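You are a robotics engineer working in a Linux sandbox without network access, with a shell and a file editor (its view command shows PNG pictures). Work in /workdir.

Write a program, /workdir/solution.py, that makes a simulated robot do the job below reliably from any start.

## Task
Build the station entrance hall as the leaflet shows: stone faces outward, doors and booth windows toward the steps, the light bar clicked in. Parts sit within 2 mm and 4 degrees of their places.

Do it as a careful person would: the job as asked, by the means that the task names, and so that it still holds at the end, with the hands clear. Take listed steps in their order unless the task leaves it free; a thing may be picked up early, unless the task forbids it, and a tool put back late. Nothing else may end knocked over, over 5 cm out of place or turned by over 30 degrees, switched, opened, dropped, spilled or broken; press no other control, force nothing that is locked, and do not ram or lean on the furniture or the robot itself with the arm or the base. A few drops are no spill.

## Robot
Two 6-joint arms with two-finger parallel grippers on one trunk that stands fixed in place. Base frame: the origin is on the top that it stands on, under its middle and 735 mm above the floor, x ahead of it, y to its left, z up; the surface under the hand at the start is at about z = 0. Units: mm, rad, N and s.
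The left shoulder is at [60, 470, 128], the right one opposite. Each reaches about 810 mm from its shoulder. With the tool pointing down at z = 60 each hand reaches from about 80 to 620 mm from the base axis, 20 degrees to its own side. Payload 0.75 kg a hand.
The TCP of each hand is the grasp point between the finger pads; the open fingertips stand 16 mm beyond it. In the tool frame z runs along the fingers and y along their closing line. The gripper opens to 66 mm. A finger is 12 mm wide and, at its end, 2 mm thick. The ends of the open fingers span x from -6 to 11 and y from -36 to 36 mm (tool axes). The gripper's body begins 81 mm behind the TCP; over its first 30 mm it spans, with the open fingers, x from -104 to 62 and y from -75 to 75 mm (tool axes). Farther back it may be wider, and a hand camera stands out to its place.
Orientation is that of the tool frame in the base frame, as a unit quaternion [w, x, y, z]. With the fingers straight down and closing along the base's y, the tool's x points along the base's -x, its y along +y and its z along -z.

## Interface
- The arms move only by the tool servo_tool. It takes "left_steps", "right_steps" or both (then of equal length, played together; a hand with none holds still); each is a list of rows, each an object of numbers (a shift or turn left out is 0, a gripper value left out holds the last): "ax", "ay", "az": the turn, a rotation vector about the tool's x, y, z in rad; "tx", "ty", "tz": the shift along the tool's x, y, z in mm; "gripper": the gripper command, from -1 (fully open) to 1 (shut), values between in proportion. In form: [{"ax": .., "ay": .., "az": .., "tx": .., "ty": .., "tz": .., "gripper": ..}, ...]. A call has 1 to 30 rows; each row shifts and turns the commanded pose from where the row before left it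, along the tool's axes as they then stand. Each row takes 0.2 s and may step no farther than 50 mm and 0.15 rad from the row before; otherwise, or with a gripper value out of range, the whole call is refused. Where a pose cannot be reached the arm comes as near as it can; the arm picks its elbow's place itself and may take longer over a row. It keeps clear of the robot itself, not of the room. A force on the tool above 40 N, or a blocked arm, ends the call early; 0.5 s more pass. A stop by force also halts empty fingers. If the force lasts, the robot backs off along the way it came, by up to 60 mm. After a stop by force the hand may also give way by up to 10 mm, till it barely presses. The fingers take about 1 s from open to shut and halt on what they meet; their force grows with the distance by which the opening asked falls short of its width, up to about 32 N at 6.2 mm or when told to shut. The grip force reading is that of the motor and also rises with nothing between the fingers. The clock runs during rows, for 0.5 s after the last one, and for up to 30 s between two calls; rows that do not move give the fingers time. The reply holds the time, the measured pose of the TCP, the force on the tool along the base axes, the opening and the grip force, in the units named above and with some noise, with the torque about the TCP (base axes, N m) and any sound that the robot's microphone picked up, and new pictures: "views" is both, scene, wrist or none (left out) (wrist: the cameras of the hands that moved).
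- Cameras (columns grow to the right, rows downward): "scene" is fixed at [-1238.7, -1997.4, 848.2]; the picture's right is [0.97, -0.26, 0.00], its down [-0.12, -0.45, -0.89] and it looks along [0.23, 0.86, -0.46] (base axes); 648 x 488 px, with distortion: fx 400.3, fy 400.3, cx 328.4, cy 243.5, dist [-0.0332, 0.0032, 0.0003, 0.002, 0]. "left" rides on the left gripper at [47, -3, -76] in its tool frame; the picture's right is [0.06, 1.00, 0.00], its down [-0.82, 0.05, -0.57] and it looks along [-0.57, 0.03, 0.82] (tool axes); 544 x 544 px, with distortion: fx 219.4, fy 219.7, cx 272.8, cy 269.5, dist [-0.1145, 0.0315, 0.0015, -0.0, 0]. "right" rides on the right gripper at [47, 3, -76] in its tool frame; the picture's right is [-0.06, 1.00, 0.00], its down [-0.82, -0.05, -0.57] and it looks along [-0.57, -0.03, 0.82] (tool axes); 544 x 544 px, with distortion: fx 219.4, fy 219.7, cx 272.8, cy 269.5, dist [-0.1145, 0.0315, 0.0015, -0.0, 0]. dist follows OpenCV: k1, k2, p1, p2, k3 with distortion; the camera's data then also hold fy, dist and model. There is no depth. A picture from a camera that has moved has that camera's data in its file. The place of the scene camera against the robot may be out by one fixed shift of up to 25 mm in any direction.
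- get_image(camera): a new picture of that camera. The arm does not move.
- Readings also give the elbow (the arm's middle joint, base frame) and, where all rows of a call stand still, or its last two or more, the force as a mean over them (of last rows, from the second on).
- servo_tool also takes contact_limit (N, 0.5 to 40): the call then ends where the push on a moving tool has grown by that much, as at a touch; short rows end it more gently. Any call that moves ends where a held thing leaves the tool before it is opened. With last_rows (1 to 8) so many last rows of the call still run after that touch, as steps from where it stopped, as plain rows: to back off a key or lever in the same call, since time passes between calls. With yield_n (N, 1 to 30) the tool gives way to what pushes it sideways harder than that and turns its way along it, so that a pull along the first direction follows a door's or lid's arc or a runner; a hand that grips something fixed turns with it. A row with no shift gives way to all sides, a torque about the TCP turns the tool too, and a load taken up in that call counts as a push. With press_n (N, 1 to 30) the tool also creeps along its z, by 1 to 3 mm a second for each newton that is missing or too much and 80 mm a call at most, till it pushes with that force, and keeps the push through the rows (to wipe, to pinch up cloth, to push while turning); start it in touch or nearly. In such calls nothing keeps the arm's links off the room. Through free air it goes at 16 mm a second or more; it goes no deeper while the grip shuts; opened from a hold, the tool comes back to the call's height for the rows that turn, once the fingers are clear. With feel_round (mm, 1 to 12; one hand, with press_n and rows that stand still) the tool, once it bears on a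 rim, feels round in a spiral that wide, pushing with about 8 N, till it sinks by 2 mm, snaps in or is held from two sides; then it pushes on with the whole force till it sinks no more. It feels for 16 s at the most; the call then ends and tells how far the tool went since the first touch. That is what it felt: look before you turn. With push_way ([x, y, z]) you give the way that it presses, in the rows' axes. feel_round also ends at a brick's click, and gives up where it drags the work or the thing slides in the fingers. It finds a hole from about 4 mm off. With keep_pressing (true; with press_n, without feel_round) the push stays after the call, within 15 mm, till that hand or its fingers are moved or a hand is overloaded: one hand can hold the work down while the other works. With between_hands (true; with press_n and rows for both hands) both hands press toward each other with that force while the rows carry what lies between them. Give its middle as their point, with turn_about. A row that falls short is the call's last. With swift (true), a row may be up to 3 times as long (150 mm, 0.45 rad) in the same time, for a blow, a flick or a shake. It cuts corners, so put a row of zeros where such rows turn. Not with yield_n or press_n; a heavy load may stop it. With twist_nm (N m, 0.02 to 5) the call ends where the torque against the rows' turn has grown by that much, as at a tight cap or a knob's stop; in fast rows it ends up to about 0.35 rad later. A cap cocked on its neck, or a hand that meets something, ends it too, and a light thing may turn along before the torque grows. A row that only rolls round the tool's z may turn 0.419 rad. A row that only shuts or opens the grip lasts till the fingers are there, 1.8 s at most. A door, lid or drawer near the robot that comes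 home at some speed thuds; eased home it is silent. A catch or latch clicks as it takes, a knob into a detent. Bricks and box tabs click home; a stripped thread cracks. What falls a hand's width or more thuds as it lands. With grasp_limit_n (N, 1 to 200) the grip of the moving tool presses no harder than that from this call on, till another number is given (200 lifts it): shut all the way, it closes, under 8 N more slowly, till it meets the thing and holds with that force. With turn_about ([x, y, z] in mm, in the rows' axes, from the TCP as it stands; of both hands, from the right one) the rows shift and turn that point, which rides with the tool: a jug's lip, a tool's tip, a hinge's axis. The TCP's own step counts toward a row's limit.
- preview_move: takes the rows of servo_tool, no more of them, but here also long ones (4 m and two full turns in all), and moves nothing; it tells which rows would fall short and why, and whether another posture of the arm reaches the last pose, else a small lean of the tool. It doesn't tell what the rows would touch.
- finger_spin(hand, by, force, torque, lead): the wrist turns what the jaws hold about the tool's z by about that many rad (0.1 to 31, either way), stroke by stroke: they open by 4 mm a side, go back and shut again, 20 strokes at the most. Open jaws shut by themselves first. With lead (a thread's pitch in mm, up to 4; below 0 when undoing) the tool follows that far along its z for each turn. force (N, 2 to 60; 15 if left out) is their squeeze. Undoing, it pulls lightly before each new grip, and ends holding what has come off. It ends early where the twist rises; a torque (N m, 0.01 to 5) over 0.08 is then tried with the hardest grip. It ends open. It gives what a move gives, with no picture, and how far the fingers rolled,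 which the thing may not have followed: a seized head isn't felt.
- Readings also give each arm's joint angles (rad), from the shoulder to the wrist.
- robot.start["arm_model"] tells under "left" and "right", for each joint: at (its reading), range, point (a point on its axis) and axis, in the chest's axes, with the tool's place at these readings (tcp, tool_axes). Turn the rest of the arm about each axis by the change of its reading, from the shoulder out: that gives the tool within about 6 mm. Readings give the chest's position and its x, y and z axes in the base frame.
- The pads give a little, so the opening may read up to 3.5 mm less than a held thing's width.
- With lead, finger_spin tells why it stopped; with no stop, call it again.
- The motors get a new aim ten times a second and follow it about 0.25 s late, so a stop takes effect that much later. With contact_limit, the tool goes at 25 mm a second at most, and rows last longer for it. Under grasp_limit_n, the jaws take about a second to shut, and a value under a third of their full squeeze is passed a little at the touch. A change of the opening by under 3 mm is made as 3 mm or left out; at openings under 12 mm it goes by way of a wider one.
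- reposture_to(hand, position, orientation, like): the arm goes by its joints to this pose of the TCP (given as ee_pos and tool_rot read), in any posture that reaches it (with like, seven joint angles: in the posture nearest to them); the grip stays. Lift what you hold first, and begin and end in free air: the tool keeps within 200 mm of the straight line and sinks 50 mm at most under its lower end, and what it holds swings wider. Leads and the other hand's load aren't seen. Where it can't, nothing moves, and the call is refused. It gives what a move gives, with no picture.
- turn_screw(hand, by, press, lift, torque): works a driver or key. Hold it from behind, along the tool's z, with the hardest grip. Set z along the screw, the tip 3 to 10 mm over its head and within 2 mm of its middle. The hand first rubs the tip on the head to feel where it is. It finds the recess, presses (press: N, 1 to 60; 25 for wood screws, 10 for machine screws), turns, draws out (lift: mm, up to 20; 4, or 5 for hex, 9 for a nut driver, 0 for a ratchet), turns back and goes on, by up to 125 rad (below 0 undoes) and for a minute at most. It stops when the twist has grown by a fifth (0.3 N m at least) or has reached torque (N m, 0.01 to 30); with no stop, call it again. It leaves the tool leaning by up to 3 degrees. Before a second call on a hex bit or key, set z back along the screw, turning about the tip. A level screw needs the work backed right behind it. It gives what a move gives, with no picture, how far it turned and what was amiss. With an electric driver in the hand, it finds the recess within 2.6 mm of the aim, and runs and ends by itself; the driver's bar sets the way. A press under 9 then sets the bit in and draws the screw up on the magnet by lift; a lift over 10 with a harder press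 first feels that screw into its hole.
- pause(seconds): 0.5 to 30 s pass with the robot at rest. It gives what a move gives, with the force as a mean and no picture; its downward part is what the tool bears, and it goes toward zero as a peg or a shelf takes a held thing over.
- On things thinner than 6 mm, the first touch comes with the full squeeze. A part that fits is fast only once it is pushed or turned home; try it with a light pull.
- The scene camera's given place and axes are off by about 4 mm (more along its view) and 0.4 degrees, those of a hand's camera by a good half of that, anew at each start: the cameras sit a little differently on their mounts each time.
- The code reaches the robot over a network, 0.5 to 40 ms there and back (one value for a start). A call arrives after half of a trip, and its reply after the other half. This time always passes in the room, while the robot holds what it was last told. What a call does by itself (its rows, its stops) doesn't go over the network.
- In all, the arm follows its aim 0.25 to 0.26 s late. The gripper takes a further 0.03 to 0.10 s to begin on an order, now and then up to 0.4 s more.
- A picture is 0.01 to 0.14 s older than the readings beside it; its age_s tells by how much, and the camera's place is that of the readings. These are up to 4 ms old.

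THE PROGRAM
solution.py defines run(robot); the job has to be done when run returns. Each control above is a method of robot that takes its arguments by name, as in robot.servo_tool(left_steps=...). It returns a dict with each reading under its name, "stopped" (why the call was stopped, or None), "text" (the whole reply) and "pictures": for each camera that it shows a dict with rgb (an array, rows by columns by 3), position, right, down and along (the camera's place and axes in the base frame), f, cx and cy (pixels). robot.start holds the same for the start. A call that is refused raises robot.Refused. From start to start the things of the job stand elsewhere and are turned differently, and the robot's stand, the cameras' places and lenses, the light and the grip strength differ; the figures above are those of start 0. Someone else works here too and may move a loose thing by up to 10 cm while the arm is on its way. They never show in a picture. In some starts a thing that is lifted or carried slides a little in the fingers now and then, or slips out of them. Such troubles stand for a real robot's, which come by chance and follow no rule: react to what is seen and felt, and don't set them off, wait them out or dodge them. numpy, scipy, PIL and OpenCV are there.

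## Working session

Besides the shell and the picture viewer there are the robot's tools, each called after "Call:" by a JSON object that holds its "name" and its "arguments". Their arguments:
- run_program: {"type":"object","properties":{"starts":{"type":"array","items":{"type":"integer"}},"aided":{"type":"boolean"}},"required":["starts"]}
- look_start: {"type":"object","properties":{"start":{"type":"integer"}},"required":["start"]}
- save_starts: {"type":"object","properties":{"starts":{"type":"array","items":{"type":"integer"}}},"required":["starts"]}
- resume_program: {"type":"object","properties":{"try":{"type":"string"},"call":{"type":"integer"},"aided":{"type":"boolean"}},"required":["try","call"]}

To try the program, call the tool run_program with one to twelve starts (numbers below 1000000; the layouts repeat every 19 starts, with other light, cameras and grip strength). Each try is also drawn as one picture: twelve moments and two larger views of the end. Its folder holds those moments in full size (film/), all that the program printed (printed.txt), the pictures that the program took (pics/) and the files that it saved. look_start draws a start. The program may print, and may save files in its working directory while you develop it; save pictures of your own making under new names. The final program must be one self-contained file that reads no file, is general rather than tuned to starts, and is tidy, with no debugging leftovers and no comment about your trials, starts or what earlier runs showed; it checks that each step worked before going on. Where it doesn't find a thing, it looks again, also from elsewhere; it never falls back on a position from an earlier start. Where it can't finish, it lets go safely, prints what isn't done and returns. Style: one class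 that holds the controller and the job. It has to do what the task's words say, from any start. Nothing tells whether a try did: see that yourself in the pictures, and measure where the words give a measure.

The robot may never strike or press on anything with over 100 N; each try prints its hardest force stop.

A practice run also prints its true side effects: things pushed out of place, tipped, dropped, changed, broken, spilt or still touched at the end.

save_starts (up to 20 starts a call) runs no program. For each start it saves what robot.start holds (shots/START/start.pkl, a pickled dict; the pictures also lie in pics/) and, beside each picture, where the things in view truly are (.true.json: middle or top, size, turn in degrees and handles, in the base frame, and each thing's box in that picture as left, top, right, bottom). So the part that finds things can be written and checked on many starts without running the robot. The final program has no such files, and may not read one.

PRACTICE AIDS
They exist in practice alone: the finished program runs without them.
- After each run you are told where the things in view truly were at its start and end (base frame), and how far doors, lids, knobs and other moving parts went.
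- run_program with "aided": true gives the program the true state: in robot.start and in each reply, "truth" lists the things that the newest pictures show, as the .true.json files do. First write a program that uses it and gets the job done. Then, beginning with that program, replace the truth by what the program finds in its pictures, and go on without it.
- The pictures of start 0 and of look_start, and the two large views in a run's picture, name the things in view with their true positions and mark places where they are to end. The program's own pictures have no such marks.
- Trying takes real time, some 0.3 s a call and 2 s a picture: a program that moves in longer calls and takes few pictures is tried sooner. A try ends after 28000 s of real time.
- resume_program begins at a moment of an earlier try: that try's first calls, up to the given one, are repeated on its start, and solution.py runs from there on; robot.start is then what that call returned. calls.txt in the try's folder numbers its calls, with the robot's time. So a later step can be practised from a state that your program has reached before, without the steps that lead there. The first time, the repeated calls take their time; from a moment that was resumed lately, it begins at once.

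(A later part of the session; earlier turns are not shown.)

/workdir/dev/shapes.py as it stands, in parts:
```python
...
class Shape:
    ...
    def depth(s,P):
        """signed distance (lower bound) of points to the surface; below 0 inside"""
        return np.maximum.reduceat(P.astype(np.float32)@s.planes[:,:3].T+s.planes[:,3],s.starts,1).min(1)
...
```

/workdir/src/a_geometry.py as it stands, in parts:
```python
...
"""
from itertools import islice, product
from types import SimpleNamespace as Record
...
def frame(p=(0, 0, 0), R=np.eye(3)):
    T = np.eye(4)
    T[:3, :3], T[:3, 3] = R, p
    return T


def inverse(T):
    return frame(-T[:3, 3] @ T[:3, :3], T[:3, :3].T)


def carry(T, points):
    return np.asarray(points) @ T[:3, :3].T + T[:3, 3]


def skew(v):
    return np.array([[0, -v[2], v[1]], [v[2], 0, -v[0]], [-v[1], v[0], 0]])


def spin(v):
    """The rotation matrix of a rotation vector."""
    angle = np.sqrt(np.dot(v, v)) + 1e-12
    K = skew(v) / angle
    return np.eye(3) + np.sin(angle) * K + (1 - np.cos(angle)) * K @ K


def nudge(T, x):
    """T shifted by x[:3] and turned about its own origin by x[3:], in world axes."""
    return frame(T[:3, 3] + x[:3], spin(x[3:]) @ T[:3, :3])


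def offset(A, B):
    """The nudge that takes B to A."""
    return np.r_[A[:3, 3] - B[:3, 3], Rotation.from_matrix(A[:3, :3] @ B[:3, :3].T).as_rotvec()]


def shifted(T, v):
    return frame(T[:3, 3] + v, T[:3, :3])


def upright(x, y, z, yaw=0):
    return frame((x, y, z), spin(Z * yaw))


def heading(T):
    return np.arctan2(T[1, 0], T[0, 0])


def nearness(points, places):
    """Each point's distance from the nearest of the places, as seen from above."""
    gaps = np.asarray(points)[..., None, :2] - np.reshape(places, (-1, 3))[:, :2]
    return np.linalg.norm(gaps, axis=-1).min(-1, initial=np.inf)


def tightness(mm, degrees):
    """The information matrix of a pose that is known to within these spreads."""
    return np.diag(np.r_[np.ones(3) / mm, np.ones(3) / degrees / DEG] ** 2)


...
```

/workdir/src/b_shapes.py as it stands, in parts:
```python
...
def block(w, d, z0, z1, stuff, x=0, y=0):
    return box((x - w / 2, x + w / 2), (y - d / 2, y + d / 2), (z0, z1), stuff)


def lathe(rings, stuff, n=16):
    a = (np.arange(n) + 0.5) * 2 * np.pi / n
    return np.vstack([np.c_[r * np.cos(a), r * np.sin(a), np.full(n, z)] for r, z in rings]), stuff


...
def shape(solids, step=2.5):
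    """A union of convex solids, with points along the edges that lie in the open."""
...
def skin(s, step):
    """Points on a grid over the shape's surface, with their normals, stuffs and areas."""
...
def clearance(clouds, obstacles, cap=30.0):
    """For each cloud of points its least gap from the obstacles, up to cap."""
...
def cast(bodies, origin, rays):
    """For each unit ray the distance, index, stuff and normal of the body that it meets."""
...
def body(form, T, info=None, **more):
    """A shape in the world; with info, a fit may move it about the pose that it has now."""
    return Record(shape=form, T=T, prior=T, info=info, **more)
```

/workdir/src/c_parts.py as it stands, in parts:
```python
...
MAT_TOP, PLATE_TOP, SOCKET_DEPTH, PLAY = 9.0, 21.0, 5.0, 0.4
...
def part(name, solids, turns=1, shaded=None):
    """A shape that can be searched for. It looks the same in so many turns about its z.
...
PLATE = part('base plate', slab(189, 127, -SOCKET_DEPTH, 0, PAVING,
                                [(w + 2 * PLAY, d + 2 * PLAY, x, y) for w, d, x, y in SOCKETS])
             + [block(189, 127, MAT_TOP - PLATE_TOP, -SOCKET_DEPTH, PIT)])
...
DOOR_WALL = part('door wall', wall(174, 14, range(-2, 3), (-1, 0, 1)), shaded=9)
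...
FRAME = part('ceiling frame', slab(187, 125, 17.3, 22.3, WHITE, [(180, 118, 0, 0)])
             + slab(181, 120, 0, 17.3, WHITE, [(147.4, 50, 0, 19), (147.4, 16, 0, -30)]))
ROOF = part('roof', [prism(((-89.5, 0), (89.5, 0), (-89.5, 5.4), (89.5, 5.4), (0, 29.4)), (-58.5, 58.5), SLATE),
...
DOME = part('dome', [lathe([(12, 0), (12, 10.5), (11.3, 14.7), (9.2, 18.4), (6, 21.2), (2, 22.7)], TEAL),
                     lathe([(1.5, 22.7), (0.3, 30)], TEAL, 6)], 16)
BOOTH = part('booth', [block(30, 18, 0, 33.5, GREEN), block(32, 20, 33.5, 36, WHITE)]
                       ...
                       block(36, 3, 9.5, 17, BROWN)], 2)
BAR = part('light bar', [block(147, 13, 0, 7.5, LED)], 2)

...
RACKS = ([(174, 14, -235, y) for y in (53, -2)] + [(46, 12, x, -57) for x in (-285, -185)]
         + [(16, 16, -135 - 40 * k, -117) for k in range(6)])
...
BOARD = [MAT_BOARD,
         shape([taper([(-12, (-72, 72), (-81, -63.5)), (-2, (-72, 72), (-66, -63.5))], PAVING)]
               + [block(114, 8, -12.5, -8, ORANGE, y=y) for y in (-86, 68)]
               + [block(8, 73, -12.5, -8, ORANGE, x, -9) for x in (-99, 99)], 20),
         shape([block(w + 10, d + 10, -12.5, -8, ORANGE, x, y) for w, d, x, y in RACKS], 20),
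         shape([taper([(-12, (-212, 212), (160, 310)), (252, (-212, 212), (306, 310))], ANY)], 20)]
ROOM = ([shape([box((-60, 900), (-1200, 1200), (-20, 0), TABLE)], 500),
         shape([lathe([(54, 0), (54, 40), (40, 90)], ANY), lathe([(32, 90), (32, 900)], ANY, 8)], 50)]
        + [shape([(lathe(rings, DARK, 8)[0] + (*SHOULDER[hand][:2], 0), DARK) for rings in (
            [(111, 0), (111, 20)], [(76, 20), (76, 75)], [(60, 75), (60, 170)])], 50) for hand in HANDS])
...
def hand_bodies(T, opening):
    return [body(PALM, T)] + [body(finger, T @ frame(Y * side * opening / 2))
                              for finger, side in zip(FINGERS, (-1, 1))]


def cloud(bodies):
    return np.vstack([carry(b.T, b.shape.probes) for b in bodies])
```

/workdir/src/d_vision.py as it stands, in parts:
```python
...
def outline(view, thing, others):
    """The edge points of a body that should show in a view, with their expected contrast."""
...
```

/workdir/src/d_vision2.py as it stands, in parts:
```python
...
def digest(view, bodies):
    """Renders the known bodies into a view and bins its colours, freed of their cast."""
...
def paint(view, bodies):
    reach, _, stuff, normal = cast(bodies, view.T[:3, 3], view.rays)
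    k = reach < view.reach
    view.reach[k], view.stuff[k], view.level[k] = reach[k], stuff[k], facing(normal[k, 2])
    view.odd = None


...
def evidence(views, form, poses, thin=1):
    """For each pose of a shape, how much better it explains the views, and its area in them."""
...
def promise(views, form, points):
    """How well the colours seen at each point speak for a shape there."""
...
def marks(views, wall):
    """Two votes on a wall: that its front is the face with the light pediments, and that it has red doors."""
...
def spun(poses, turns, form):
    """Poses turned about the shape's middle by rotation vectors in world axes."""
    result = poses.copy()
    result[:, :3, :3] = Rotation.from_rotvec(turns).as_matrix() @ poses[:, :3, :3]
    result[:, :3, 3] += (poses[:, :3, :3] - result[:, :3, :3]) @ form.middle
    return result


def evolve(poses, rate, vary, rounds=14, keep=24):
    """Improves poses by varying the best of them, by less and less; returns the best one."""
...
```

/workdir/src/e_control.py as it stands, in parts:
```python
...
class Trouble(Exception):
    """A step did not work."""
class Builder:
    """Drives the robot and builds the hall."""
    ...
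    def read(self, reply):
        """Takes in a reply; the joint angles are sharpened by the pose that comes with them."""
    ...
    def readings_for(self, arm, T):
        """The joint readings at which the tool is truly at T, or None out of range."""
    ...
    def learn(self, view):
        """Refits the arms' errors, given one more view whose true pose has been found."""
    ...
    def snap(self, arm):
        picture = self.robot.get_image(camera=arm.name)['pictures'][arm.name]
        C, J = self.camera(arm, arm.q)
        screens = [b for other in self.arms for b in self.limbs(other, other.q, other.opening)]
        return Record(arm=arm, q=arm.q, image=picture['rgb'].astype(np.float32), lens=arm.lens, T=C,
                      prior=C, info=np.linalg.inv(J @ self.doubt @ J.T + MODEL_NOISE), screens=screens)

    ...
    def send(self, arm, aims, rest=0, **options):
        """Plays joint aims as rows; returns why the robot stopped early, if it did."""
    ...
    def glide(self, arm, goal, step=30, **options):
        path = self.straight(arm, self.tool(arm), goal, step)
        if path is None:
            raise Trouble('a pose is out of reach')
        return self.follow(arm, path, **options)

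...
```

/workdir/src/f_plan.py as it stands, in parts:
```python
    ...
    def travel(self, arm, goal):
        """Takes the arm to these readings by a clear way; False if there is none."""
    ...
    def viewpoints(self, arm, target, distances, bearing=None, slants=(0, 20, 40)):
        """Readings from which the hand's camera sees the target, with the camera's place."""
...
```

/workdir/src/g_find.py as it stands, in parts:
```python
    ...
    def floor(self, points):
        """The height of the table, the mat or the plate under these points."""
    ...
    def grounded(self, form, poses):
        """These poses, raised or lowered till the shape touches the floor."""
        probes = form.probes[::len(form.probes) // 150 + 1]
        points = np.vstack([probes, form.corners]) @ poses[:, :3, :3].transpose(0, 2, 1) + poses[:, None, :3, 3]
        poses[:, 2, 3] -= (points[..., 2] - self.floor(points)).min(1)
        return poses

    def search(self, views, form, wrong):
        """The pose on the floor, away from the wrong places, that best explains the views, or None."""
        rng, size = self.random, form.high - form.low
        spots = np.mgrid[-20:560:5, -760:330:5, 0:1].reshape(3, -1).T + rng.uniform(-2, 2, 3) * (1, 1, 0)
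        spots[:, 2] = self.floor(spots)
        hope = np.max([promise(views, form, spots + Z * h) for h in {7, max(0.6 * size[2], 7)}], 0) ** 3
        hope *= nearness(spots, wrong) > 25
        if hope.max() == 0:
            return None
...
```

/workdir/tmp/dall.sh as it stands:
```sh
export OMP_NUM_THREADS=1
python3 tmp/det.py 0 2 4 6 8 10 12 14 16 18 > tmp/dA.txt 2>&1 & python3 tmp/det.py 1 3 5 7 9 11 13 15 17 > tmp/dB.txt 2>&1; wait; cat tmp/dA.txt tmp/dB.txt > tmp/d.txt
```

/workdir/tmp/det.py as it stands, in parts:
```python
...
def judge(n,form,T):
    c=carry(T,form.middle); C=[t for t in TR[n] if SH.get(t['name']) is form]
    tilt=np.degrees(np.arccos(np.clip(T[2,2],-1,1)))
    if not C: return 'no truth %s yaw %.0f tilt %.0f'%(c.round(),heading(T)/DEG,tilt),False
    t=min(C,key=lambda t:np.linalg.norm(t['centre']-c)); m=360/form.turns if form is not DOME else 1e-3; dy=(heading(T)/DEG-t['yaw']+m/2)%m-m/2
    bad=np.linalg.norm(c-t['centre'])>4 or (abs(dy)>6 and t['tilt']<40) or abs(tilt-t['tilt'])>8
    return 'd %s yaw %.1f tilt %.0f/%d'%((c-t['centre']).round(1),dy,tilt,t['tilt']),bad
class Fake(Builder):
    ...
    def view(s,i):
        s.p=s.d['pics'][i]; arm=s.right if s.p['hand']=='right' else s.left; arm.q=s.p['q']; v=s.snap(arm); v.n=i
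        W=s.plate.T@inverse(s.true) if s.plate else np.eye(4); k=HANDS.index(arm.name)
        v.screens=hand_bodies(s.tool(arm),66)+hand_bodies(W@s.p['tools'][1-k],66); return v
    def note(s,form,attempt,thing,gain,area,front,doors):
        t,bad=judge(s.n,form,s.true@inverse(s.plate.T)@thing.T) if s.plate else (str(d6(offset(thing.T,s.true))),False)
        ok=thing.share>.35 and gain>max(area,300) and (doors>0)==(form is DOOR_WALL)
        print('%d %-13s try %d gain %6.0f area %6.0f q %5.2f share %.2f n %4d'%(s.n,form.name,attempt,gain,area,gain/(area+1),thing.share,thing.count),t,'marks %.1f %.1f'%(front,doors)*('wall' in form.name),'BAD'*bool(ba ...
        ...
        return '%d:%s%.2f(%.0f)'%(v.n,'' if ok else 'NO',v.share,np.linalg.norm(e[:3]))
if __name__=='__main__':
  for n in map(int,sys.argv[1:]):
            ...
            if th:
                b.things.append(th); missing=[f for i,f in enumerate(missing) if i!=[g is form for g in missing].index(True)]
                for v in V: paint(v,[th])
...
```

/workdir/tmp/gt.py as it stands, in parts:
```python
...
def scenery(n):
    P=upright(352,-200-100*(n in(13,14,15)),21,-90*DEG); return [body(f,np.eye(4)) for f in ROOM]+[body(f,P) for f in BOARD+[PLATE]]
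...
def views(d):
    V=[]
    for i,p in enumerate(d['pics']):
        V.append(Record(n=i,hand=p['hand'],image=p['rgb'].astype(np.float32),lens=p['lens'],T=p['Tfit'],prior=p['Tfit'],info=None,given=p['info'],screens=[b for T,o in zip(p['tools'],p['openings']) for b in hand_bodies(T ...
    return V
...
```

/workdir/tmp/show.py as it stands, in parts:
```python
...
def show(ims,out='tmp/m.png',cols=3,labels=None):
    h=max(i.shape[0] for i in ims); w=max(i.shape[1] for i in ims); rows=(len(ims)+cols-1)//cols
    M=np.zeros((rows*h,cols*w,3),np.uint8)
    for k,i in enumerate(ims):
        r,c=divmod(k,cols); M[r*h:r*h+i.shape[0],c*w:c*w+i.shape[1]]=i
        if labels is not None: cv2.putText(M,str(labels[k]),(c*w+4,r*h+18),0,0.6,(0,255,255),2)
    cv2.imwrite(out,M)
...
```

View /workdir/tmp/m.png

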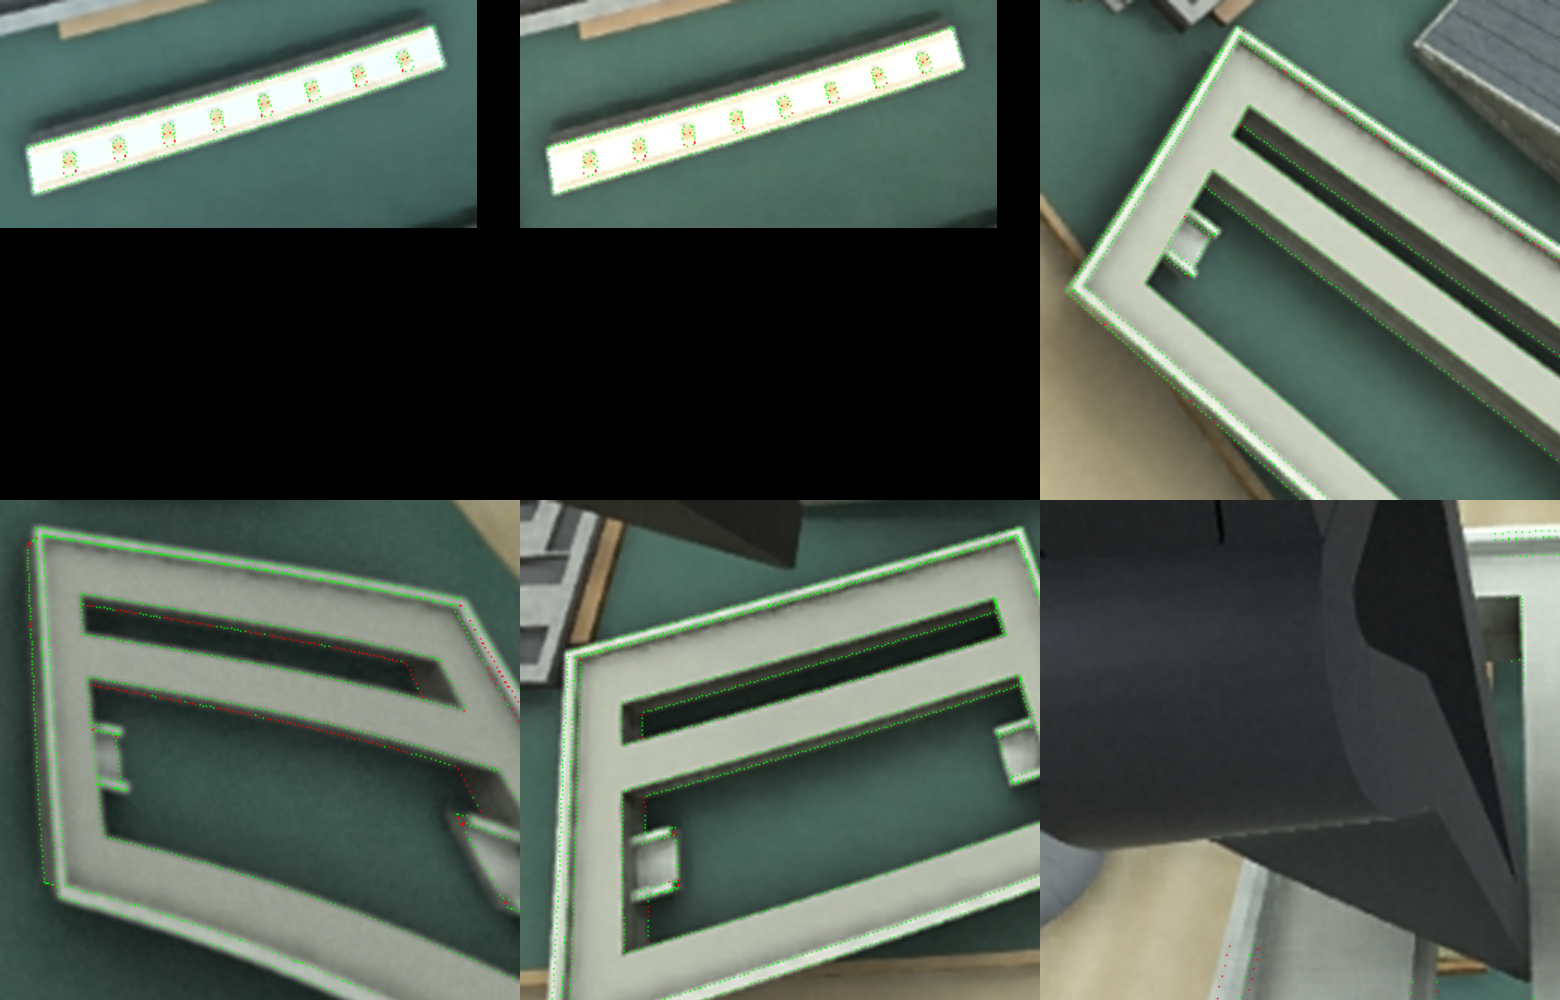

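```bash
cd /workdir; python3 - <<'E'
p='src/c_parts.py'; s=open(p).read()
s=s.replace('''[(147.4, 50, 0, 19), (147.4, 16, 0, -30)]))''','''[(148, 50, 0, 19), (148, 16, 0, -30)])
             + [block(14, d, 3, top, WHITE, x, 19 + y) for x in (-67, 67)
                for d, top, y in ((14.5, 6, 0), (2.5, 11.5, -8.5), (2.5, 11.5, 8.5))])''')
s=s.replace("BAR = part('light bar', [block(147, 13, 0, 7.5, LED)], 2)","""BAR = part('light bar', [block(147, 13, 0, 7, PIT), block(147, 13, 7, 7.5, LED)]
           + [block(3.7, 3.7, 7, 7.7, ORANGE, x=(k - 3.5) * 17.2) for k in range(8)], 2)""")
s=s.replace("lathe([(1.5, 22.7), (0.3, 30)], TEAL, 6)], 16)","lathe([(1.5, 22.7), (0.3, 30)], TEAL, 6), lathe([(4.5, -0.1), (4.5, 1)], DARK, 8)], 16)")
open(p,'w').write(s)
p='src/g_find.py'; s=open(p).read()
s=s[:s.index("    def search(")]+'''    def search(self, views, form, spots, rest, wrong):
        """The pose on the floor near these spots, and away from the wrong places, that best explains the views.

        The shape is tried lying as in the rotation rest and leaning from there; without rest, upright.
        """
        rng, size, n = self.random, form.high - form.low, 1200
        poses = spun(np.tile(frame() if rest is None else frame(R=rest), (n, 1, 1)), rng.uniform(0, 7, (n, 1)) * Z, form)
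        inner = form.middle + 0.8 * (rng.choice(form.skin.points, n) - form.middle)
        poses[:, :3, 3] = rng.choice(spots, n) - (poses[:, :3, :3] @ inner[..., None])[..., 0]

        def vary(parents, scale):
            m = len(parents)
            turns = rng.normal(size=(m, 3)) * scale * 12 / (size.max() * 0.4 + 25)
            turns[:, :2] *= 0.6 * (rng.random((m, 1)) < 0.4) * (rest is not None)
            turns[:, 2] += (rng.random(m) < 0.15) * rng.integers(1, 4, m) * np.pi / 2
            young = spun(parents, turns, form)
            young[:, :2, 3] += rng.normal(size=(m, 2)) * rng.random((m, 1)) * scale * (6 + size.max() / 10)
            return self.grounded(form, young)

        def rate(poses, thin):
            middles = poses[:, :3, :3] @ form.middle + poses[:, :3, 3]
            return evidence(views, form, poses, thin)[0] - 1e6 * (nearness(middles, wrong) < 20)

        return evolve(self.grounded(form, poses), rate, vary)

    def likely_spots(self, views, form, near, wrong):
        """Places on the floor, drawn by how well their colours speak for the shape."""
        spots = np.mgrid[-20:560:5.0, -700:400:5.0, 0:1].reshape(3, -1).T
        spots = spots[(nearness(spots, wrong) > 25) & (near is None or nearness(spots, near) < 20 + max(form.high))]
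        if not len(spots):
            return spots
        spots[:, 2] = self.floor(spots)
        hope = np.max([promise(views, form, spots + Z * h) for h in {7, max(0.6 * form.high[2], 7)}], 0) ** 3
        return self.random.choice(spots, 500, p=hope / hope.sum()) if hope.any() else spots[:0]

    def find_plate(self, view):
        """Looks for the base plate in a view, and sets up the work board around it."""
        wrong = []
        digest(view, self.scenery)
        for _ in range(4):
            spots = self.likely_spots([view], PLATE, None, wrong)
            if not len(spots):
                break
            T = self.search([view], PLATE, spots, None, wrong)
            self.plate = body(PLATE, T)
            self.scenery += [body(form, T) for form in BOARD] + [self.plate]
            if self.register(view):
                return True
            self.plate, self.scenery = None, self.scenery[:len(ROOM)]
            wrong += list(carry(T, np.mgrid[-75:76:25, -50:51:25, 0:1].reshape(3, -1).T))
        return False

    def register(self, view):
        """Finds where a view was truly taken from, by what is known to be in it, and learns from it."""
        spread = np.linalg.inv(view.info)
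        doubt = np.sqrt(np.trace(spread[3:, 3:]) + np.trace(spread[:3, :3]) / 300 ** 2)
        known = [self.plate] + [thing for thing in self.things if thing is not view.arm.held]
        if doubt > 1.2 * DEG:
            def vary(parents, scale):
                slips = self.random.multivariate_normal(np.zeros(6), spread, len(parents))
                return np.array([view.T @ inverse(nudge(view.T, x * scale * 0.4)) for x in slips]) @ parents

            blind = Record(**vars(view))
            digest(blind, self.scenery[:len(ROOM) + 1])
            blind.reach[blind.stuff != HIDDEN] = np.inf
            seeming = evolve(vary(np.tile(self.plate.T, (2500, 1, 1)), 2.5),
                             lambda poses, thin: evidence([blind], PLATE, poses, thin)[0], vary)
            view.T = self.plate.T @ inverse(seeming) @ view.T
            fit([view], [self.plate], self.scenery + self.things, FAR)
            fit([view], known, self.scenery, FAR)
        fit([view], known, self.scenery, FAR if doubt > 0.4 * DEG else NEAR)
        if view.share > (0.7 if doubt > 1.2 * DEG else 0.6) and view.count > 100:
            self.learn(view)
            return True
        view.T = view.prior
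        return False

    def refine(self, views, thing, info, stages=NEAR):
        """Fits a loose thing's pose to views that are taken as true."""
        thing.prior, thing.info = thing.T, info
        fit([Record(**dict(vars(view), info=None)) for view in views], [thing], self.scenery + self.things, stages)
        thing.info = None
        if thing.T[2, 2] > np.cos(3 * DEG):
            level = frame(thing.T[:3, 3], spin(Z * heading(thing.T)))
            thing.T = shifted(level, (thing.T[:3, :3] - level[:3, :3]) @ thing.shape.middle)

    def appraise(self, views, form, T):
        """A part fitted to digested views from this pose, with a merit from 0 to about 1."""
        thing, level = body(form, T, done=False), T[2, 2] > 0.9999
        self.refine(views, thing, tightness((4, 4, 1), (0.5, 0.5, 6) if level else 6))
        (gain,), (area,) = evidence(views, form, thing.T[None])
        front, doors = marks(views, thing) if 'wall' in form.name else (0, 0)
        if front < -0.25 * level:
            thing.T = thing.T @ upright(0, 0, 0, np.pi)
        plausible = gain > max(0.9 * area, 300) and (doors > 0) == (form is DOOR_WALL)
        thing.merit = plausible * (thing.share + 0.05 * (gain / (area + 1) - 2) + 0.07 * level)
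        self.note(form, thing, gain, area)
        return thing

    def locate(self, views, form, near=None, wrong=()):
        """One more part of this shape in the digested views, or None."""
        wrong = list(wrong)
        racks = [self.plate.T @ upright(x, y, MAT_TOP - PLATE_TOP) for w, _, x, y in RACKS
                 if abs(2 * form.high[0] - w) < 1 and form.high[2] > 90 and near is None]
        for T in sorted(racks, key=lambda T: -evidence(views, form, T[None])[0][0])[:2]:
            thing = self.appraise(views, form, T)
            if thing.merit > 0.45:
                return thing
        rests = [spin(v * np.pi / 2) for v in (0 * X, X, 2 * X, Y, -X, -Y)[:{1: 6, 2: 4}.get(form.turns, 3)]]
        for _ in range(3 if near is None else 1):
            spots, tries = self.likely_spots(views, form, near, wrong), []
            if not len(spots):
                break
            for rest in [None] + rests:
                tries.append(self.appraise(views, form, self.search(views, form, spots, rest, wrong)))
                if tries[-1].merit > 0.8 and near is None:
                    break
            best = max(tries, key=lambda thing: thing.merit)
            if best.merit > 0.5:
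                return best
            wrong += [carry(thing.T, form.middle) for thing in tries]
        return None
'''
open(p,'w').write(s)
p='tmp/det.py'; s=open(p).read()
a=s.index("    def note("); b=s.index("if __name__")
s=s[:a]+'''    def note(s,form,thing,gain,area):
        thing.text='%d %-13s area %6.0f q %5.2f share %.2f merit %.2f '%(s.n,form.name,area,gain/(area+1),thing.share,thing.merit); t,bad=judge(s.n,form,s.true@inverse(s.plate.T)@thing.T); thing.text+=t+' BAD'*bool(bad)
        print('   ',thing.text,flush=True)
    def first(s):
        v=s.view(0); ok=s.find_plate(v); print(s.n,'plate',ok and d6(offset(s.plate.T,s.true)),'%.2f'%v.share); return v
    def reg(s,v):
        ok=s.register(v); e=d6(offset(s.true@inverse(s.plate.T)@v.T,s.d['pics'][v.n]['Tfit']))
        return '%d:%s%.2f(%.0f)'%(v.n,'' if ok else 'NO',v.share,np.linalg.norm(e[:3]))
'''+s[b:]
s=s.replace("                b.things.append(th);","                print(th.text,'TAKEN'); b.things.append(th);")
open(p,'w').write(s)
E
nohup bash tmp/dall.sh > /dev/null 2>&1 &
sleep 100; cat tmp/dA.txt tmp/dB.txt | grep -E "plate|missing|Error|BAD TAKEN|left|line" | cut -c1-150
```

```text
0 plate [  79.82 -160.05    0.      0.      0.     -0.23] 0.87
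0 left 14:0.79(5) 15:0.82(5) 16:0.81(1) 17:0.84(3) 18:0.81(2) 19:0.80(7) 20:0.81(8) 36s
0 missing [] 42s
2 plate [ 7.34  1.7   0.    0.    0.   -2.7 ] 0.85
2 booth         area    969 q  2.31 share 0.74 merit 0.82 d [-2.2  0.4 -2.3] yaw -179.6 tilt 0/0 BAD TAKEN
2 left 14:0.76(6) 15:0.80(5) 16:0.79(1) 17:0.81(4) 18:0.76(2) 19:0.70(5) 20:0.77(7) 42s
1 plate [16.66  0.51  0.    0.    0.    4.84] 0.89
1 left 14:0.78(5) 15:0.74(5) 16:0.70(1) 17:0.75(4) 18:0.73(2) 19:NO0.31(5) 20:0.68(6) 35s
1 missing [] 41s
3 plate [ 7.22 -1.86  0.    0.    0.    2.27] 0.87
3 left 14:0.77(5) 15:0.81(5) 16:0.74(1) 17:0.80(6) 18:0.77(3) 19:0.75(6) 20:0.74(11) 39s
3 missing [] 48s
5 plate [-13.03   0.69   0.     0.     0.    -1.48] 0.89
```

```bash
cd /workdir; cat > src/c_steps.py <<'E'


# ----------------------------------------------------------- grips and steps

FINGER_GAP, HOVER = 6.0, 40.0
PAD = np.mgrid[-3:8.1:1.5, 0:1, 3.5:16:1.5].reshape(3, -1).T
DIAGONALS = ((X + Y) / np.sqrt(2), (X - Y) / np.sqrt(2))
# Where a part may be pinched: point, closing axes, width, the tips' reach past the point, cost.
PINCHES = {
    'bench': [((0, 0, 10), [X], 36, 3.5, 0), ((0, 0, 5), [Y], 14, 2, 4)],
    'booth': [((0, 0, 30), [X], 32, 6, 0), ((0, 0, 30), [Y], 20, 6, 0.5),
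              ((0, 0, 16), [X], 30, 5, 2), ((0, 0, 16), [Y], 18, 5, 2)],
    'window wall': [((0, 0, 92), [Y], 7, 8, 0)],
    'door wall': [((0, 0, 92), [Y], 7, 8, 0)],
    'side wall': [((0, 0, 92), [Y], 7, 8, 0), ((0, 0, 70), [X], 46, 3, 4)],
    'column': [((0, 0, 97), [X, Y], 16, 6, 0), ((0, 0, 65), [X, Y], 12, 6, 4)],
    'ceiling frame': [((0, -14, 12), [Y], 16, 6, 0)],
    'light bar': [((0, 0, 5), [Y], 13, 3, 0)],
    'roof': [((0, 0, 38), [X, Y], 32, 6, 0)],
    'turret': [((0, 0, 30), [X, Y], 28, 6, 0), ((0, 0, 17), [X, Y], 24, 6, 0.5)],
    'dome': [((0, 0, 8), [X, Y, *DIAGONALS], 24, 4, 0)]}


def grips_of(form):
    """The ways to hold a part, the handiest first; hold is the part's pose in the tool's frame."""
    grips = []
    for point, axes, width, reach, cost in PINCHES[form.name]:
        opening = min(width + 2 * FINGER_GAP, 66)
        palm, *fingers = (cloud([b]) for b in hand_bodies(frame(), opening))
        pads = np.vstack([PAD + Y * side * (width / 2 - 1.5) for side in (-1, 1)])
        for axis, pitch, side, less in product(axes, np.arange(-180, 180, 10) * DEG, (1, -1), (0, 2.5, 5)):
            along = -spin(axis * pitch) @ Z
            R = np.c_[np.cross(side * axis, along), side * axis, along]
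            G = frame(point - R @ (2.5, 0, 16 - reach + less), R)
            touch = (gap(form, carry(G, pads)) < 0).sum()
            if touch >= 12 and gap(form, carry(G, palm)).min() > 6 and gap(form, carry(G, np.vstack(fingers))).min() > 2:
                grips.append(Record(hold=inverse(G), point=np.array(point), axis=side * axis, width=width,
                                    opening=opening, cost=cost + 3 * min(abs(pitch), 1) ** 2 + 0.6 * less))
    return sorted(grips, key=lambda grip: grip.cost)


def step(form, base, x, y, z, yaw=0, depth=SOCKET_DEPTH):
    """A part's place on the part below it; it enters its seat by depth."""
    return Record(form=form, base=base, place=upright(x, y, z, yaw * DEG), depth=depth)


STEPS = ([step(BENCH, PLATE, x, 18, -5) for x in (44.1, -44.1)]
         + [step(BOOTH, PLATE, 0, 30, -5), step(WINDOW_WALL, PLATE, 0, 50.1, -5, 180),
            step(SIDE_WALL, PLATE, -80.3, 18, -5, -90), step(SIDE_WALL, PLATE, 80.3, 18, -5, 90),
            step(DOOR_WALL, PLATE, 0, -14.2, -5)]
         + [step(COLUMN, PLATE, x, -48.3, -5) for x in COLUMN_XS[::-1]]
         + [step(FRAME, PLATE, 0, 0, 95, depth=6), step(BAR, FRAME, 0, 19, 6, depth=11.3),
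            step(ROOF, FRAME, 0, 0, 17.3), step(TURRET, ROOF, 0, 0, 38, depth=6),
            step(DOME, TURRET, 0, 0, 36.3, depth=7.7)])


def turns_of(form, T):
    return [T @ upright(0, 0, 0, 2 * np.pi * k / form.turns) for k in range(form.turns)]


def misfit(form, T, goal):
    """How far a part's foot is beside its goal at most, how far above it, and its tilt in degrees."""
    foot = form.box[::2] * (1, 1, 0) * (form is not DOME)
    way = carry(T, foot) - carry(goal, foot)
    return np.abs(way @ goal[:3, :2]).max(), way[:, 2].max(), np.arccos(min(T[:3, 2] @ goal[:3, 2], 1)) / DEG
E
cat > src/h_survey.py <<'E'

    # ---- looking

    def other(self, arm):
        return self.left if arm is self.right else self.right

    def park(self, arm):
        home = self.readings_for(arm, HOMES[arm.name])
        if np.abs(home - arm.q).max() > 0.1 and not self.travel(arm, home):
            raise Trouble(f'the {arm.name} arm has no clear way back')

    def look(self, arm, target, distances, bearing=None, slants=(0, 20, 40), apart=(), clear=False):
        """A view of the target from a free place that is apart from others, or None."""
        self.park(self.other(arm))
        for q, place in self.viewpoints(arm, target, distances, bearing, slants):
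            sightline = (target - place) / np.linalg.norm(target - place)
            hidden = clear and cast(self.things, place, sightline[None])[0][0] < sightline @ (target - place)
            if not hidden and nearness(place, apart) > 90 and self.room(arm, [q])[0] > 12 and self.travel(arm, q):
                view = self.snap(arm)
                if self.plate is not None:
                    self.register(view)
                return view
        return None

    def calibrate(self, arm, looks, need):
        """Looks at the plate from several sides, till the arm's errors are known."""
        for tries, (bearing, slant, distance) in enumerate(looks * 2):
            if tries >= len(looks) and sum(fix[0] is arm for fix in self.fixes) >= need:
                break
            distance += 35 * (tries >= len(looks))
            view = self.look(arm, self.plate.T[:3, 3], distance + np.array([0, 40, 90]), bearing * DEG, (slant, slant + 15))
            self.views += [view] * (view is not None)
        if sum(fix[0] is arm for fix in self.fixes) < need:
            raise Trouble(f'the {arm.name} camera cannot be set against the plate')

    def set_up(self):
        """Finds the plate, calibrates both arms on it, and finds the parts."""
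        self.keep_out = [body(UNSEEN, frame())]
        self.park(self.left)
        for x, y in PLATE_LOOKS:
            view = self.look(self.right, np.array([x, y, 0]), (380, 340), 0)
            if view is not None and self.find_plate(view):
                break
        else:
            raise Trouble('the base plate is not in sight')
        self.calibrate(self.right, RIGHT_LOOKS, 6)
        self.survey(self.right, 0)
        self.calibrate(self.left, LEFT_LOOKS, 3)
        if self.missing():
            self.survey(self.left, 0)
        self.keep_out = []

    def missing(self):
        """The shapes of the parts that are not accounted for, the largest first."""
        forms = [s.form for s in STEPS]
        for thing in self.things:
            del forms[[form is thing.shape for form in forms].index(True)]
        return sorted(forms, key=lambda form: -form.skin.areas.sum())

    def survey(self, arm, turn):
        """Looks over an arm's side of the table, and takes in the missing parts that show."""
        for x, y, bearing in SURVEYS[arm.name]:
            view = self.look(arm, np.array([x, y, 0]), (280, 320, 370), (bearing + turn) * DEG)
            self.views += [view] * (view is not None)
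        self.take_in(self.views)

    def take_in(self, views):
        for view in views:
            digest(view, self.scenery + self.things)
        for form in self.missing():
            thing = self.locate(views, form, None, self.mirages.get(form.name, []))
            if thing is not None:
                self.things.append(thing)
                for view in views:
                    paint(view, [thing])

    def forget(self, thing):
        self.things = [other for other in self.things if other is not thing]

    def inspect(self, thing):
        """Looks at a loose part from close by; returns it as it is found now, or None."""
        form, views = thing.shape, []
        middle = carry(thing.T, form.middle)
        distances = np.array([130, 170, 220]) + 0.6 * max(form.high)
        arms = sorted(self.arms, key=lambda arm: nearness(middle, SHOULDER[arm.name]) - 120 * (arm is self.right))
        thing.unsure = True
        for arm, slants in ((arms[0], (10, 30, -15)), (arms[0], (-15, 10, 30, 50)), (arms[1], (30, 10, 50))):
            if len(views) < 2:
                view = self.look(arm, middle, distances, None, slants, [v.T[:3, 3] for v in views], True)
                views += [view] * (view is not None)
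        self.forget(thing)
        for view in views:
            digest(view, self.scenery + self.things)
        found = self.locate(views, form, thing.T) if views else None
        if found is None and views:
            found = self.locate(views, form)
        if found is None:
            self.mirages[form.name] = [middle] + self.mirages.get(form.name, [])[:1]
        else:
            self.things.append(found)
        return found

    def loose(self, form):
        """A loose part of this shape, just seen from close by; the table is searched for it if need be."""
        searches = [(arm, turn) for turn in (0, 50, -50) for arm in self.arms]
        while True:
            for _ in range(3):
                things = [thing for thing in self.things if thing.shape is form and not thing.done]
                if things:
                    thing = self.inspect(min(things, key=lambda t: nearness(t.T[:3, 3], SHOULDER['right'])))
                    if thing is not None:
                        return thing
            if not searches:
                raise Trouble(f'the {form.name} is not in sight')
            arm, turn = searches.pop(0)
            self.views = self.views[-8:] * (len(searches) < 5)
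            self.survey(arm, turn)
E
cat > src/i_handle.py <<'E'

    # ---- choosing a grip

    def way_in(self, arm, T, grip):
        """The readings from above down to a grip on a part at T, or None."""
        G = T @ inverse(grip.hold)
        if G[2, 2] > -0.45 or abs(G[2, 1]) > 0.5:
            return None
        up = Z - G[2, 1] * G[:3, 1]
        path = [self.readings_for(arm, shifted(G, up * height)) for height in (0, 13, 26, HOVER)]
        return None if any(q is None for q in path) else path[::-1]

    def access(self, arm, thing, T, grip):
        """What it costs to have the hand at a grip on the thing at T; infinite where it can't be."""
        path = self.way_in(arm, T, grip)
        if path is None:
            return np.inf
        limbs = [self.limbs(arm, q, grip.opening) for q in path]
        fingers, rest = (np.array([cloud(bodies[k]) for bodies in limbs]) for k in (slice(1, 3), slice(0, 4, 3)))
        obstacles = self.obstacles(arm, thing)
        low = [b for b in obstacles if carry(b.T, b.shape.box)[:, 2].max() < PLATE_TOP + 3 and not hasattr(b, 'done')]
        if clearance(fingers[-1:], low)[0] < 0.8:
            return np.inf
        beside = clearance(fingers, [b for b in obstacles if all(b is not floor for floor in low)]).min()
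        above = clearance(rest, obstacles).min() if beside > 2 else 0
        return 6 / beside + 20 / above + 4 * max(0.7 - path[0][2], 0) if above > 5 else np.inf

    def spare_places(self, thing, rest):
        """Poses with the rotation rest, turned about z, in which a thing would stand free on the floor."""
        form = thing.shape
        spots = np.mgrid[130:461:22.0, -560:101:22.0, 0:1].reshape(3, -1).T
        spots[:, 2] = self.floor(spots)
        obstacles = [b for b in self.scenery + self.things
                     if b is not thing and b.shape is not ROOM[0] and b.shape is not MAT_BOARD]
        poses = np.array([shifted(frame(spot, R), -R @ form.middle)
                          for R in (spin(Z * yaw) @ rest for yaw in np.arange(0, 360, 30) * DEG) for spot in spots])
        poses = self.grounded(form, poses)
        outlines = (form.middle + (form.probes[::len(form.probes) // 60 + 1] - form.middle))
        clouds = outlines @ poses[:, :3, :3].transpose(0, 2, 1) + poses[:, None, :3, 3]
        floors = np.concatenate([self.floor(clouds + 8 * v) for v in (X, -X, Y, -Y)], 1)
        room = clearance(clouds, obstacles, 45.0) * (np.ptp(floors, axis=1) == 0)
        order = np.argsort(nearness(poses[:, :3, 3], (220, -230, 0)) / 8 - room + self.random.uniform(0, 12, len(room)))
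        return poses[order[room[order] > 14]]

    def plans(self, thing, goals):
        """Ways to bring a thing to one of the goals, or else nearer: arm, grip, pose, and whether it is a goal."""
        grips, ends, starts = self.grips[thing.shape.name], {}, {}

        def end(grip):
            if id(grip) not in ends:
                ends[id(grip)] = min(((self.access(self.right, thing, T, grip), T) for T in goals), key=lambda e: e[0])
            return ends[id(grip)]

        def start(arm, grip):
            if (arm.name, id(grip)) not in starts:
                starts[arm.name, id(grip)] = self.access(arm, thing, thing.T, grip)
            return starts[arm.name, id(grip)]

        def best(costed, count):
            found = islice(((cost + grip.cost, grip) for cost, grip in costed if cost < np.inf), count)
            return [grip for _, grip in sorted(found, key=lambda pair: pair[0])]

        fine = [grip for grip in grips if grip.cost < 4]
        for grip in best(((start(self.right, g) + end(g)[0], g) for g in fine if start(self.right, g) < np.inf), 16):
            yield self.right, grip, end(grip)[1], True
        finals = best(((end(g)[0], g) for g in fine), 24)
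        for rest in (0 * X, X, Y, -X, -Y):
            places = self.spare_places(thing, spin(rest * np.pi / 2))[:150]
            for arm in self.arms:
                self.park(self.other(arm))
                for grip in best(((start(arm, g), g) for g in grips if (spin(rest * np.pi / 2) @ g.hold[2, :3])[2] < -0.45), 10):
                    for T in places:
                        if self.access(arm, thing, T, grip) < np.inf and (
                                rest.any() or any(self.access(self.right, thing, T, g) < np.inf for g in finals)):
                            yield arm, grip, T, False
                            break

    # ---- handling

    def bring(self, arm, T, step=10, **options):
        """Takes the held part straight to T."""
        stopped = self.glide(arm, T @ inverse(arm.hold), step, **options)
        if arm.opening < 0.55 * arm.width:
            raise Trouble(f'the {arm.held.shape.name} has left the fingers')
        return stopped

    def take(self, arm, thing, grip):
        """Picks a thing up; False if the hand finds no way to it."""
        path = self.way_in(arm, thing.T, grip)
        self.park(self.other(arm))
        self.grip(arm, grip.opening)
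        if not self.travel(arm, path[0], path[1:]):
            return False
        for height in (13, 0):
            view, level = self.snap(arm), thing.T[2, 2] > 0.9999
            self.refine([view], thing, tightness((4, 4, 2), (0.5, 0.5, 3) if level else 3), FAR if height else NEAR)
            if thing.share < 0.35:
                raise Trouble(f'the {thing.shape.name} is no longer where it was')
            G = thing.T @ inverse(grip.hold)
            self.glide(arm, shifted(G, (Z - G[2, 1] * G[:3, 1]) * height), 10, rest=1)
        if np.linalg.norm(offset(self.tool(arm), G)[:3]) > 1.3:
            self.glide(arm, G, rest=1, touching=True)
        hold = inverse(self.tool(arm)) @ thing.T
        self.grip(arm, 0)
        if not -6 < arm.opening - grip.width < 2.5 or arm.opening < 2:
            raise Trouble(f'the fingers did not get hold of the {thing.shape.name}')
        square = spin(np.cross(hold[:3, :3] @ grip.axis, Y)) @ hold[:3, :3]
        arm.pinch = carry(hold, grip.point) * (1, 0, 1)
        arm.held, arm.hold, arm.width, arm.gap = thing, frame(arm.pinch - square @ grip.point, square), arm.opening, grip.opening
        self.bring(arm, shifted(self.tool(arm) @ arm.hold, Z * 25))
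        return True

    def gauge(self, thing, arms, info, base=None):
        """Measures a thing against the plate and the placed parts, with these arms' cameras."""
        views = [self.snap(arm) for arm in arms]
        anchors = [self.plate] + [other for other in self.things if other.done]
        thing.prior, thing.info = thing.T, info
        if base is not None and base is not self.plate:
            base.info = tightness(0.6, 0.3)
        lines = fit(views, [thing] + anchors, self.scenery + self.things, FAR)
        for item in [thing] + anchors:
            item.info = None
        for view in views:
            weights = np.concatenate([[]] + [l.weight for l in lines if l.view is view and l.thing is not thing])
            if len(weights) > 200 and weights.mean() > 0.55:
                self.learn(view)
        return thing.share > 0.4

    def gauge_held(self, arm, arms, base=None):
        thing, tool = arm.held, self.tool(arm)
        about = np.eye(6)
        about[:3, 3:] = -skew(carry(tool, arm.pinch) - thing.T[:3, 3])
        about = np.kron(np.eye(2), tool[:3, :3].T) @ about
        if not self.gauge(thing, arms, about.T @ tightness((3, 2, 3), (1.5, 5, 2)) @ about, base):
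            raise Trouble(f'the {thing.shape.name} cannot be made out in the hand')
        arm.hold = inverse(self.tool(arm)) @ thing.T

    def watch(self, thing):
        """Brings the left camera to where it sees the thing best; returns the arms that see it."""
        target, spots = carry(thing.T, thing.shape.middle * (1, 1, 0.5)), []
        for q, place in self.viewpoints(self.left, target, (270, 320, 380, 450), None, (35, 50, 65)):
            if self.room(self.left, [q])[0] > 25:
                view = self.blank(self.left, q)
                line = outline(view, thing, self.scenery + self.things)
                spots.append(((1 / line.depth).sum(), q))
        for score, q in sorted(spots, key=lambda spot: -spot[0])[:4]:
            if score > 0 and self.travel(self.left, q):
                return self.arms
        return [self.right]

    def carry_to(self, arm, T):
        q = self.readings_for(arm, T @ inverse(arm.hold))
        if q is None or not self.travel(arm, q):
            raise Trouble(f'there is no clear way for the {arm.held.shape.name}')

    def release(self, arm):
        """Eases the arm, opens the fingers and draws them off upward."""
        self.send(arm, [arm.q + FRICTION_MIDDLE])
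        self.grip(arm, arm.gap)
        arm.held = None
        self.glide(arm, shifted(self.tool(arm), Z * 30), 8)

    def set_down(self, arm, T):
        self.carry_to(arm, shifted(T, Z * 20))
        self.gauge_held(arm, [arm])
        self.bring(arm, shifted(T, Z * 5), rest=1)
        self.bring(arm, shifted(T, -Z * 2), 3, rest=1, touching=True)
        arm.held.T = self.grounded(arm.held.shape, arm.held.T[None])[0]
        self.release(arm)

    def seat(self, step, base, turn):
        """Sets the part in the right hand into its place on the base, and lets it go."""
        arm, thing = self.right, self.right.held

        def goal(height):
            return shifted(base.T @ turn, Z * height)

        entries = [shifted(goal(step.depth + 12), base.T[:3, 1] * aside) for aside in (0, -9, 9)]
        room = clearance(np.array([carry(T, thing.shape.probes) for T in entries]), self.obstacles(arm), 9.0)
        self.carry_to(arm, entries[room.argmax()])
        arms = self.watch(thing)
        self.gauge_held(arm, arms, base)
        self.bring(arm, shifted(entries[room.argmax()], -Z * 6))
        for _ in range(5):
            self.bring(arm, goal(step.depth + 4), rest=1)
            self.gauge_held(arm, arms, base)
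            for _ in range(6):
                self.bring(arm, goal(step.depth - 1.5), rest=1, touching=True)
                aside, above, _ = misfit(step.form, thing.T, goal(0))
                if aside < 0.8 or above < step.depth - 1.2:
                    self.bring(arm, goal(-2), 3, rest=1, touching=True)
                    break
                self.bring(arm, goal(step.depth + 3))
            self.gauge_held(arm, arms, base)
            aside, above, tilt = misfit(step.form, thing.T, goal(0))
            if aside < 1.5 and above < 2 and tilt < 3:
                self.release(arm)
                thing.T = goal(0)
                self.gauge(thing, arms, tightness(2, 2))
                aside, above, tilt = misfit(step.form, thing.T, goal(0))
                if thing.share < 0.4 or aside > 1.8 or above > 1.8 or tilt > 3:
                    raise Trouble(f'the {step.form.name} has not stayed in its place')
                thing.T = thing.prior = goal(0)
                thing.done = True
                return
            self.bring(arm, shifted(thing.T, Z * max(step.depth + 3 - above, 3)))
        raise Trouble(f'the {step.form.name} does not go into its place')
E
cat > src/j_job.py <<'E'

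    # ---- the job

    def recover(self):
        """After a trouble: puts down what is still held, and takes both hands out of the way."""
        for arm in self.arms:
            if arm.held is not None and arm.opening < 0.55 * arm.width:
                self.forget(arm.held)
                arm.held = None
            if arm.held is None and arm.opening < 40:
                self.grip(arm, arm.opening + 2 * FINGER_GAP + 3)
            if self.room(arm, [arm.q])[0] < 10:
                self.glide(arm, shifted(self.tool(arm), Z * 25), 8)
        for arm in self.arms:
            if arm.held is not None:
                self.park(self.other(arm))
                grip = Record(hold=arm.hold, opening=arm.gap)
                places = (T for rest in (0 * X, X, Y, -X, -Y) for T in self.spare_places(arm.held, spin(rest * np.pi / 2))[:150]
                          if self.access(arm, arm.held, T, grip) < np.inf)
                for T in islice(places, 1):
                    self.set_down(arm, T)

    def install(self, step):
        """Carries out one step of the leaflet, by way of spare places where a part needs another grip."""
        base = next(thing for thing in [self.plate] + self.things if thing.shape is step.base)
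        for _ in range(8):
            try:
                self.recover()
                self.park(self.left)
                thing = self.loose(step.form)
                self.park(self.left)
                for arm, grip, T, final in islice(self.plans(thing, turns_of(step.form, base.T @ step.place)), 40):
                    if self.take(arm, thing, grip):
                        break
                else:
                    raise Trouble(f'no grip is found for the {step.form.name}')
                if final:
                    self.seat(step, base, inverse(base.T) @ T)
                    return True
                self.set_down(arm, T)
            except Trouble as trouble:
                print(f'Trying again: {trouble}.')
        return False

    def build(self):
        self.set_up()
        for step in STEPS:
            if not self.install(step):
                print('not done', step.form.name)
                break
        for arm in self.arms[::-1]:
            self.park(arm)


def run(robot):
    Builder(robot).build()
E
cat tmp/dA.txt tmp/dB.txt | grep -E "plate|missing|Error|BAD TAKEN|NO|line" | grep -v " 9:NO" | cut -c1-150
```

```text
0 plate [  79.82 -160.05    0.      0.      0.     -0.23] 0.87
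0 missing [] 42s
2 plate [ 7.34  1.7   0.    0.    0.   -2.7 ] 0.85
2 booth         area    969 q  2.31 share 0.74 merit 0.82 d [-2.2  0.4 -2.3] yaw -179.6 tilt 0/0 BAD TAKEN
2 bench         area   1185 q  0.97 share 0.66 merit 0.61 d [381.7 -74.    3.9] yaw 26.9 tilt 135/0 BAD TAKEN
2 missing [] 58s
4 plate False 0.43
  File "/workdir/tmp/det.py", line 31, in <module>
  File "/workdir/tmp/det.py", line 26, in reg
    ok=s.register(v); e=d6(offset(s.true@inverse(s.plate.T)@v.T,s.d['pics'][v.n]['Tfit']))
  File "<string>", line 1033, in register
AttributeError: 'NoneType' object has no attribute 'T'
1 plate [16.66  0.51  0.    0.    0.    4.84] 0.89
1 left 14:0.78(5) 15:0.74(5) 16:0.70(1) 17:0.75(4) 18:0.73(2) 19:NO0.31(5) 20:0.68(6) 35s
1 missing [] 41s
3 plate [ 7.22 -1.86  0.    0.    0.    2.27] 0.87
3 missing [] 48s
5 plate [-13.03   0.69   0.     0.     0.    -1.48] 0.89
5 missing [] 43s
7 plate False 0.21
  File "/workdir/tmp/det.py", line 31, in <module>
  File "/workdir/tmp/det.py", line 26, in reg
    ok=s.register(v); e=d6(offset(s.true@inverse(s.plate.T)@v.T,s.d['pics'][v.n]['Tfit']))
  File "<string>", line 1033, in register
AttributeError: 'NoneType' object has no attribute 'T'
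```

```bash
cd /workdir; ls src; pgrep -fa det.py; cat > tmp/pl.py <<'E'
import sys; sys.path[:0]=['dev','tmp']
from det import *
for n in map(int,sys.argv[1:]):
    b=Fake(n); v=b.view(0); digest(v,b.scenery); wrong=[]
    for near in (None,None,b.true):
        spots=b.likely_spots([v],PLATE,near if near is None else near[:3,3],wrong); T=b.search([v],PLATE,spots,None,wrong); g,a=evidence([v],PLATE,T[None])
        print(n,d6(offset(T,b.true))[[0,1,5]],g.round(),a.round(),(g/a).round(2))
        wrong=list(carry(T,np.mgrid[-75:76:25,-50:51:25,0:1].reshape(3,-1).T)) if near is None and not wrong else []
E
sed -i 's/^from itertools import islice, product/from itertools import islice, product/' src/a_geometry.py; OMP_NUM_THREADS=1 python3 tmp/pl.py 0 4 7 11 3
```

```text
a_geometry.py
b_shapes.py
c_parts.py
c_steps.py
d_vision.py
d_vision2.py
e_control.py
f_plan.py
g_find.py
h_survey.py
i_handle.py
j_job.py
0 [  49.37 -259.44   -0.77] [7135.] [4616.] [1.55]
0 [  64.55 -159.93  178.98] [5078.] [6028.] [0.84]
0 [  62.68 -245.24  179.85] [7155.] [4374.] [1.64]
4 [ 100.47 -256.02    5.13] [7690.] [2843.] [2.7]
4 [  76.81 -160.6  -156.43] [5408.] [5693.] [0.95]
4 [ 109.9  -249.66 -173.1 ] [7616.] [2850.] [2.67]
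7 [ 130.46 -379.29   30.59] [0.] [0.] [nan]
7 [  52.16 -191.09  100.38] [389.] [5602.] [0.07]
7 [ -26.47 -176.34  -92.37] [608.] [7273.] [0.08]
11 [  45.26 -238.63  179.5 ] [5985.] [5558.] [1.08]
11 [ 112.78 -253.73   57.25] [2628.] [2593.] [1.01]
11 [  69.43 -220.3  -168.91] [5454.] [4849.] [1.12]
3 [ 7.22 -1.86  2.27] [28000.] [7992.] [3.5]
3 [  21.97  -94.31 -164.75] [14623.] [7832.] [1.87]
3 [ 7.71 -0.95  1.81] [27981.] [7980.] [3.51]/workdir/tmp/pl.py:7: RuntimeWarning: invalid value encountered in divide
  print(n,d6(offset(T,b.true))[[0,1,5]],g.round(),a.round(),(g/a).round(2))
```

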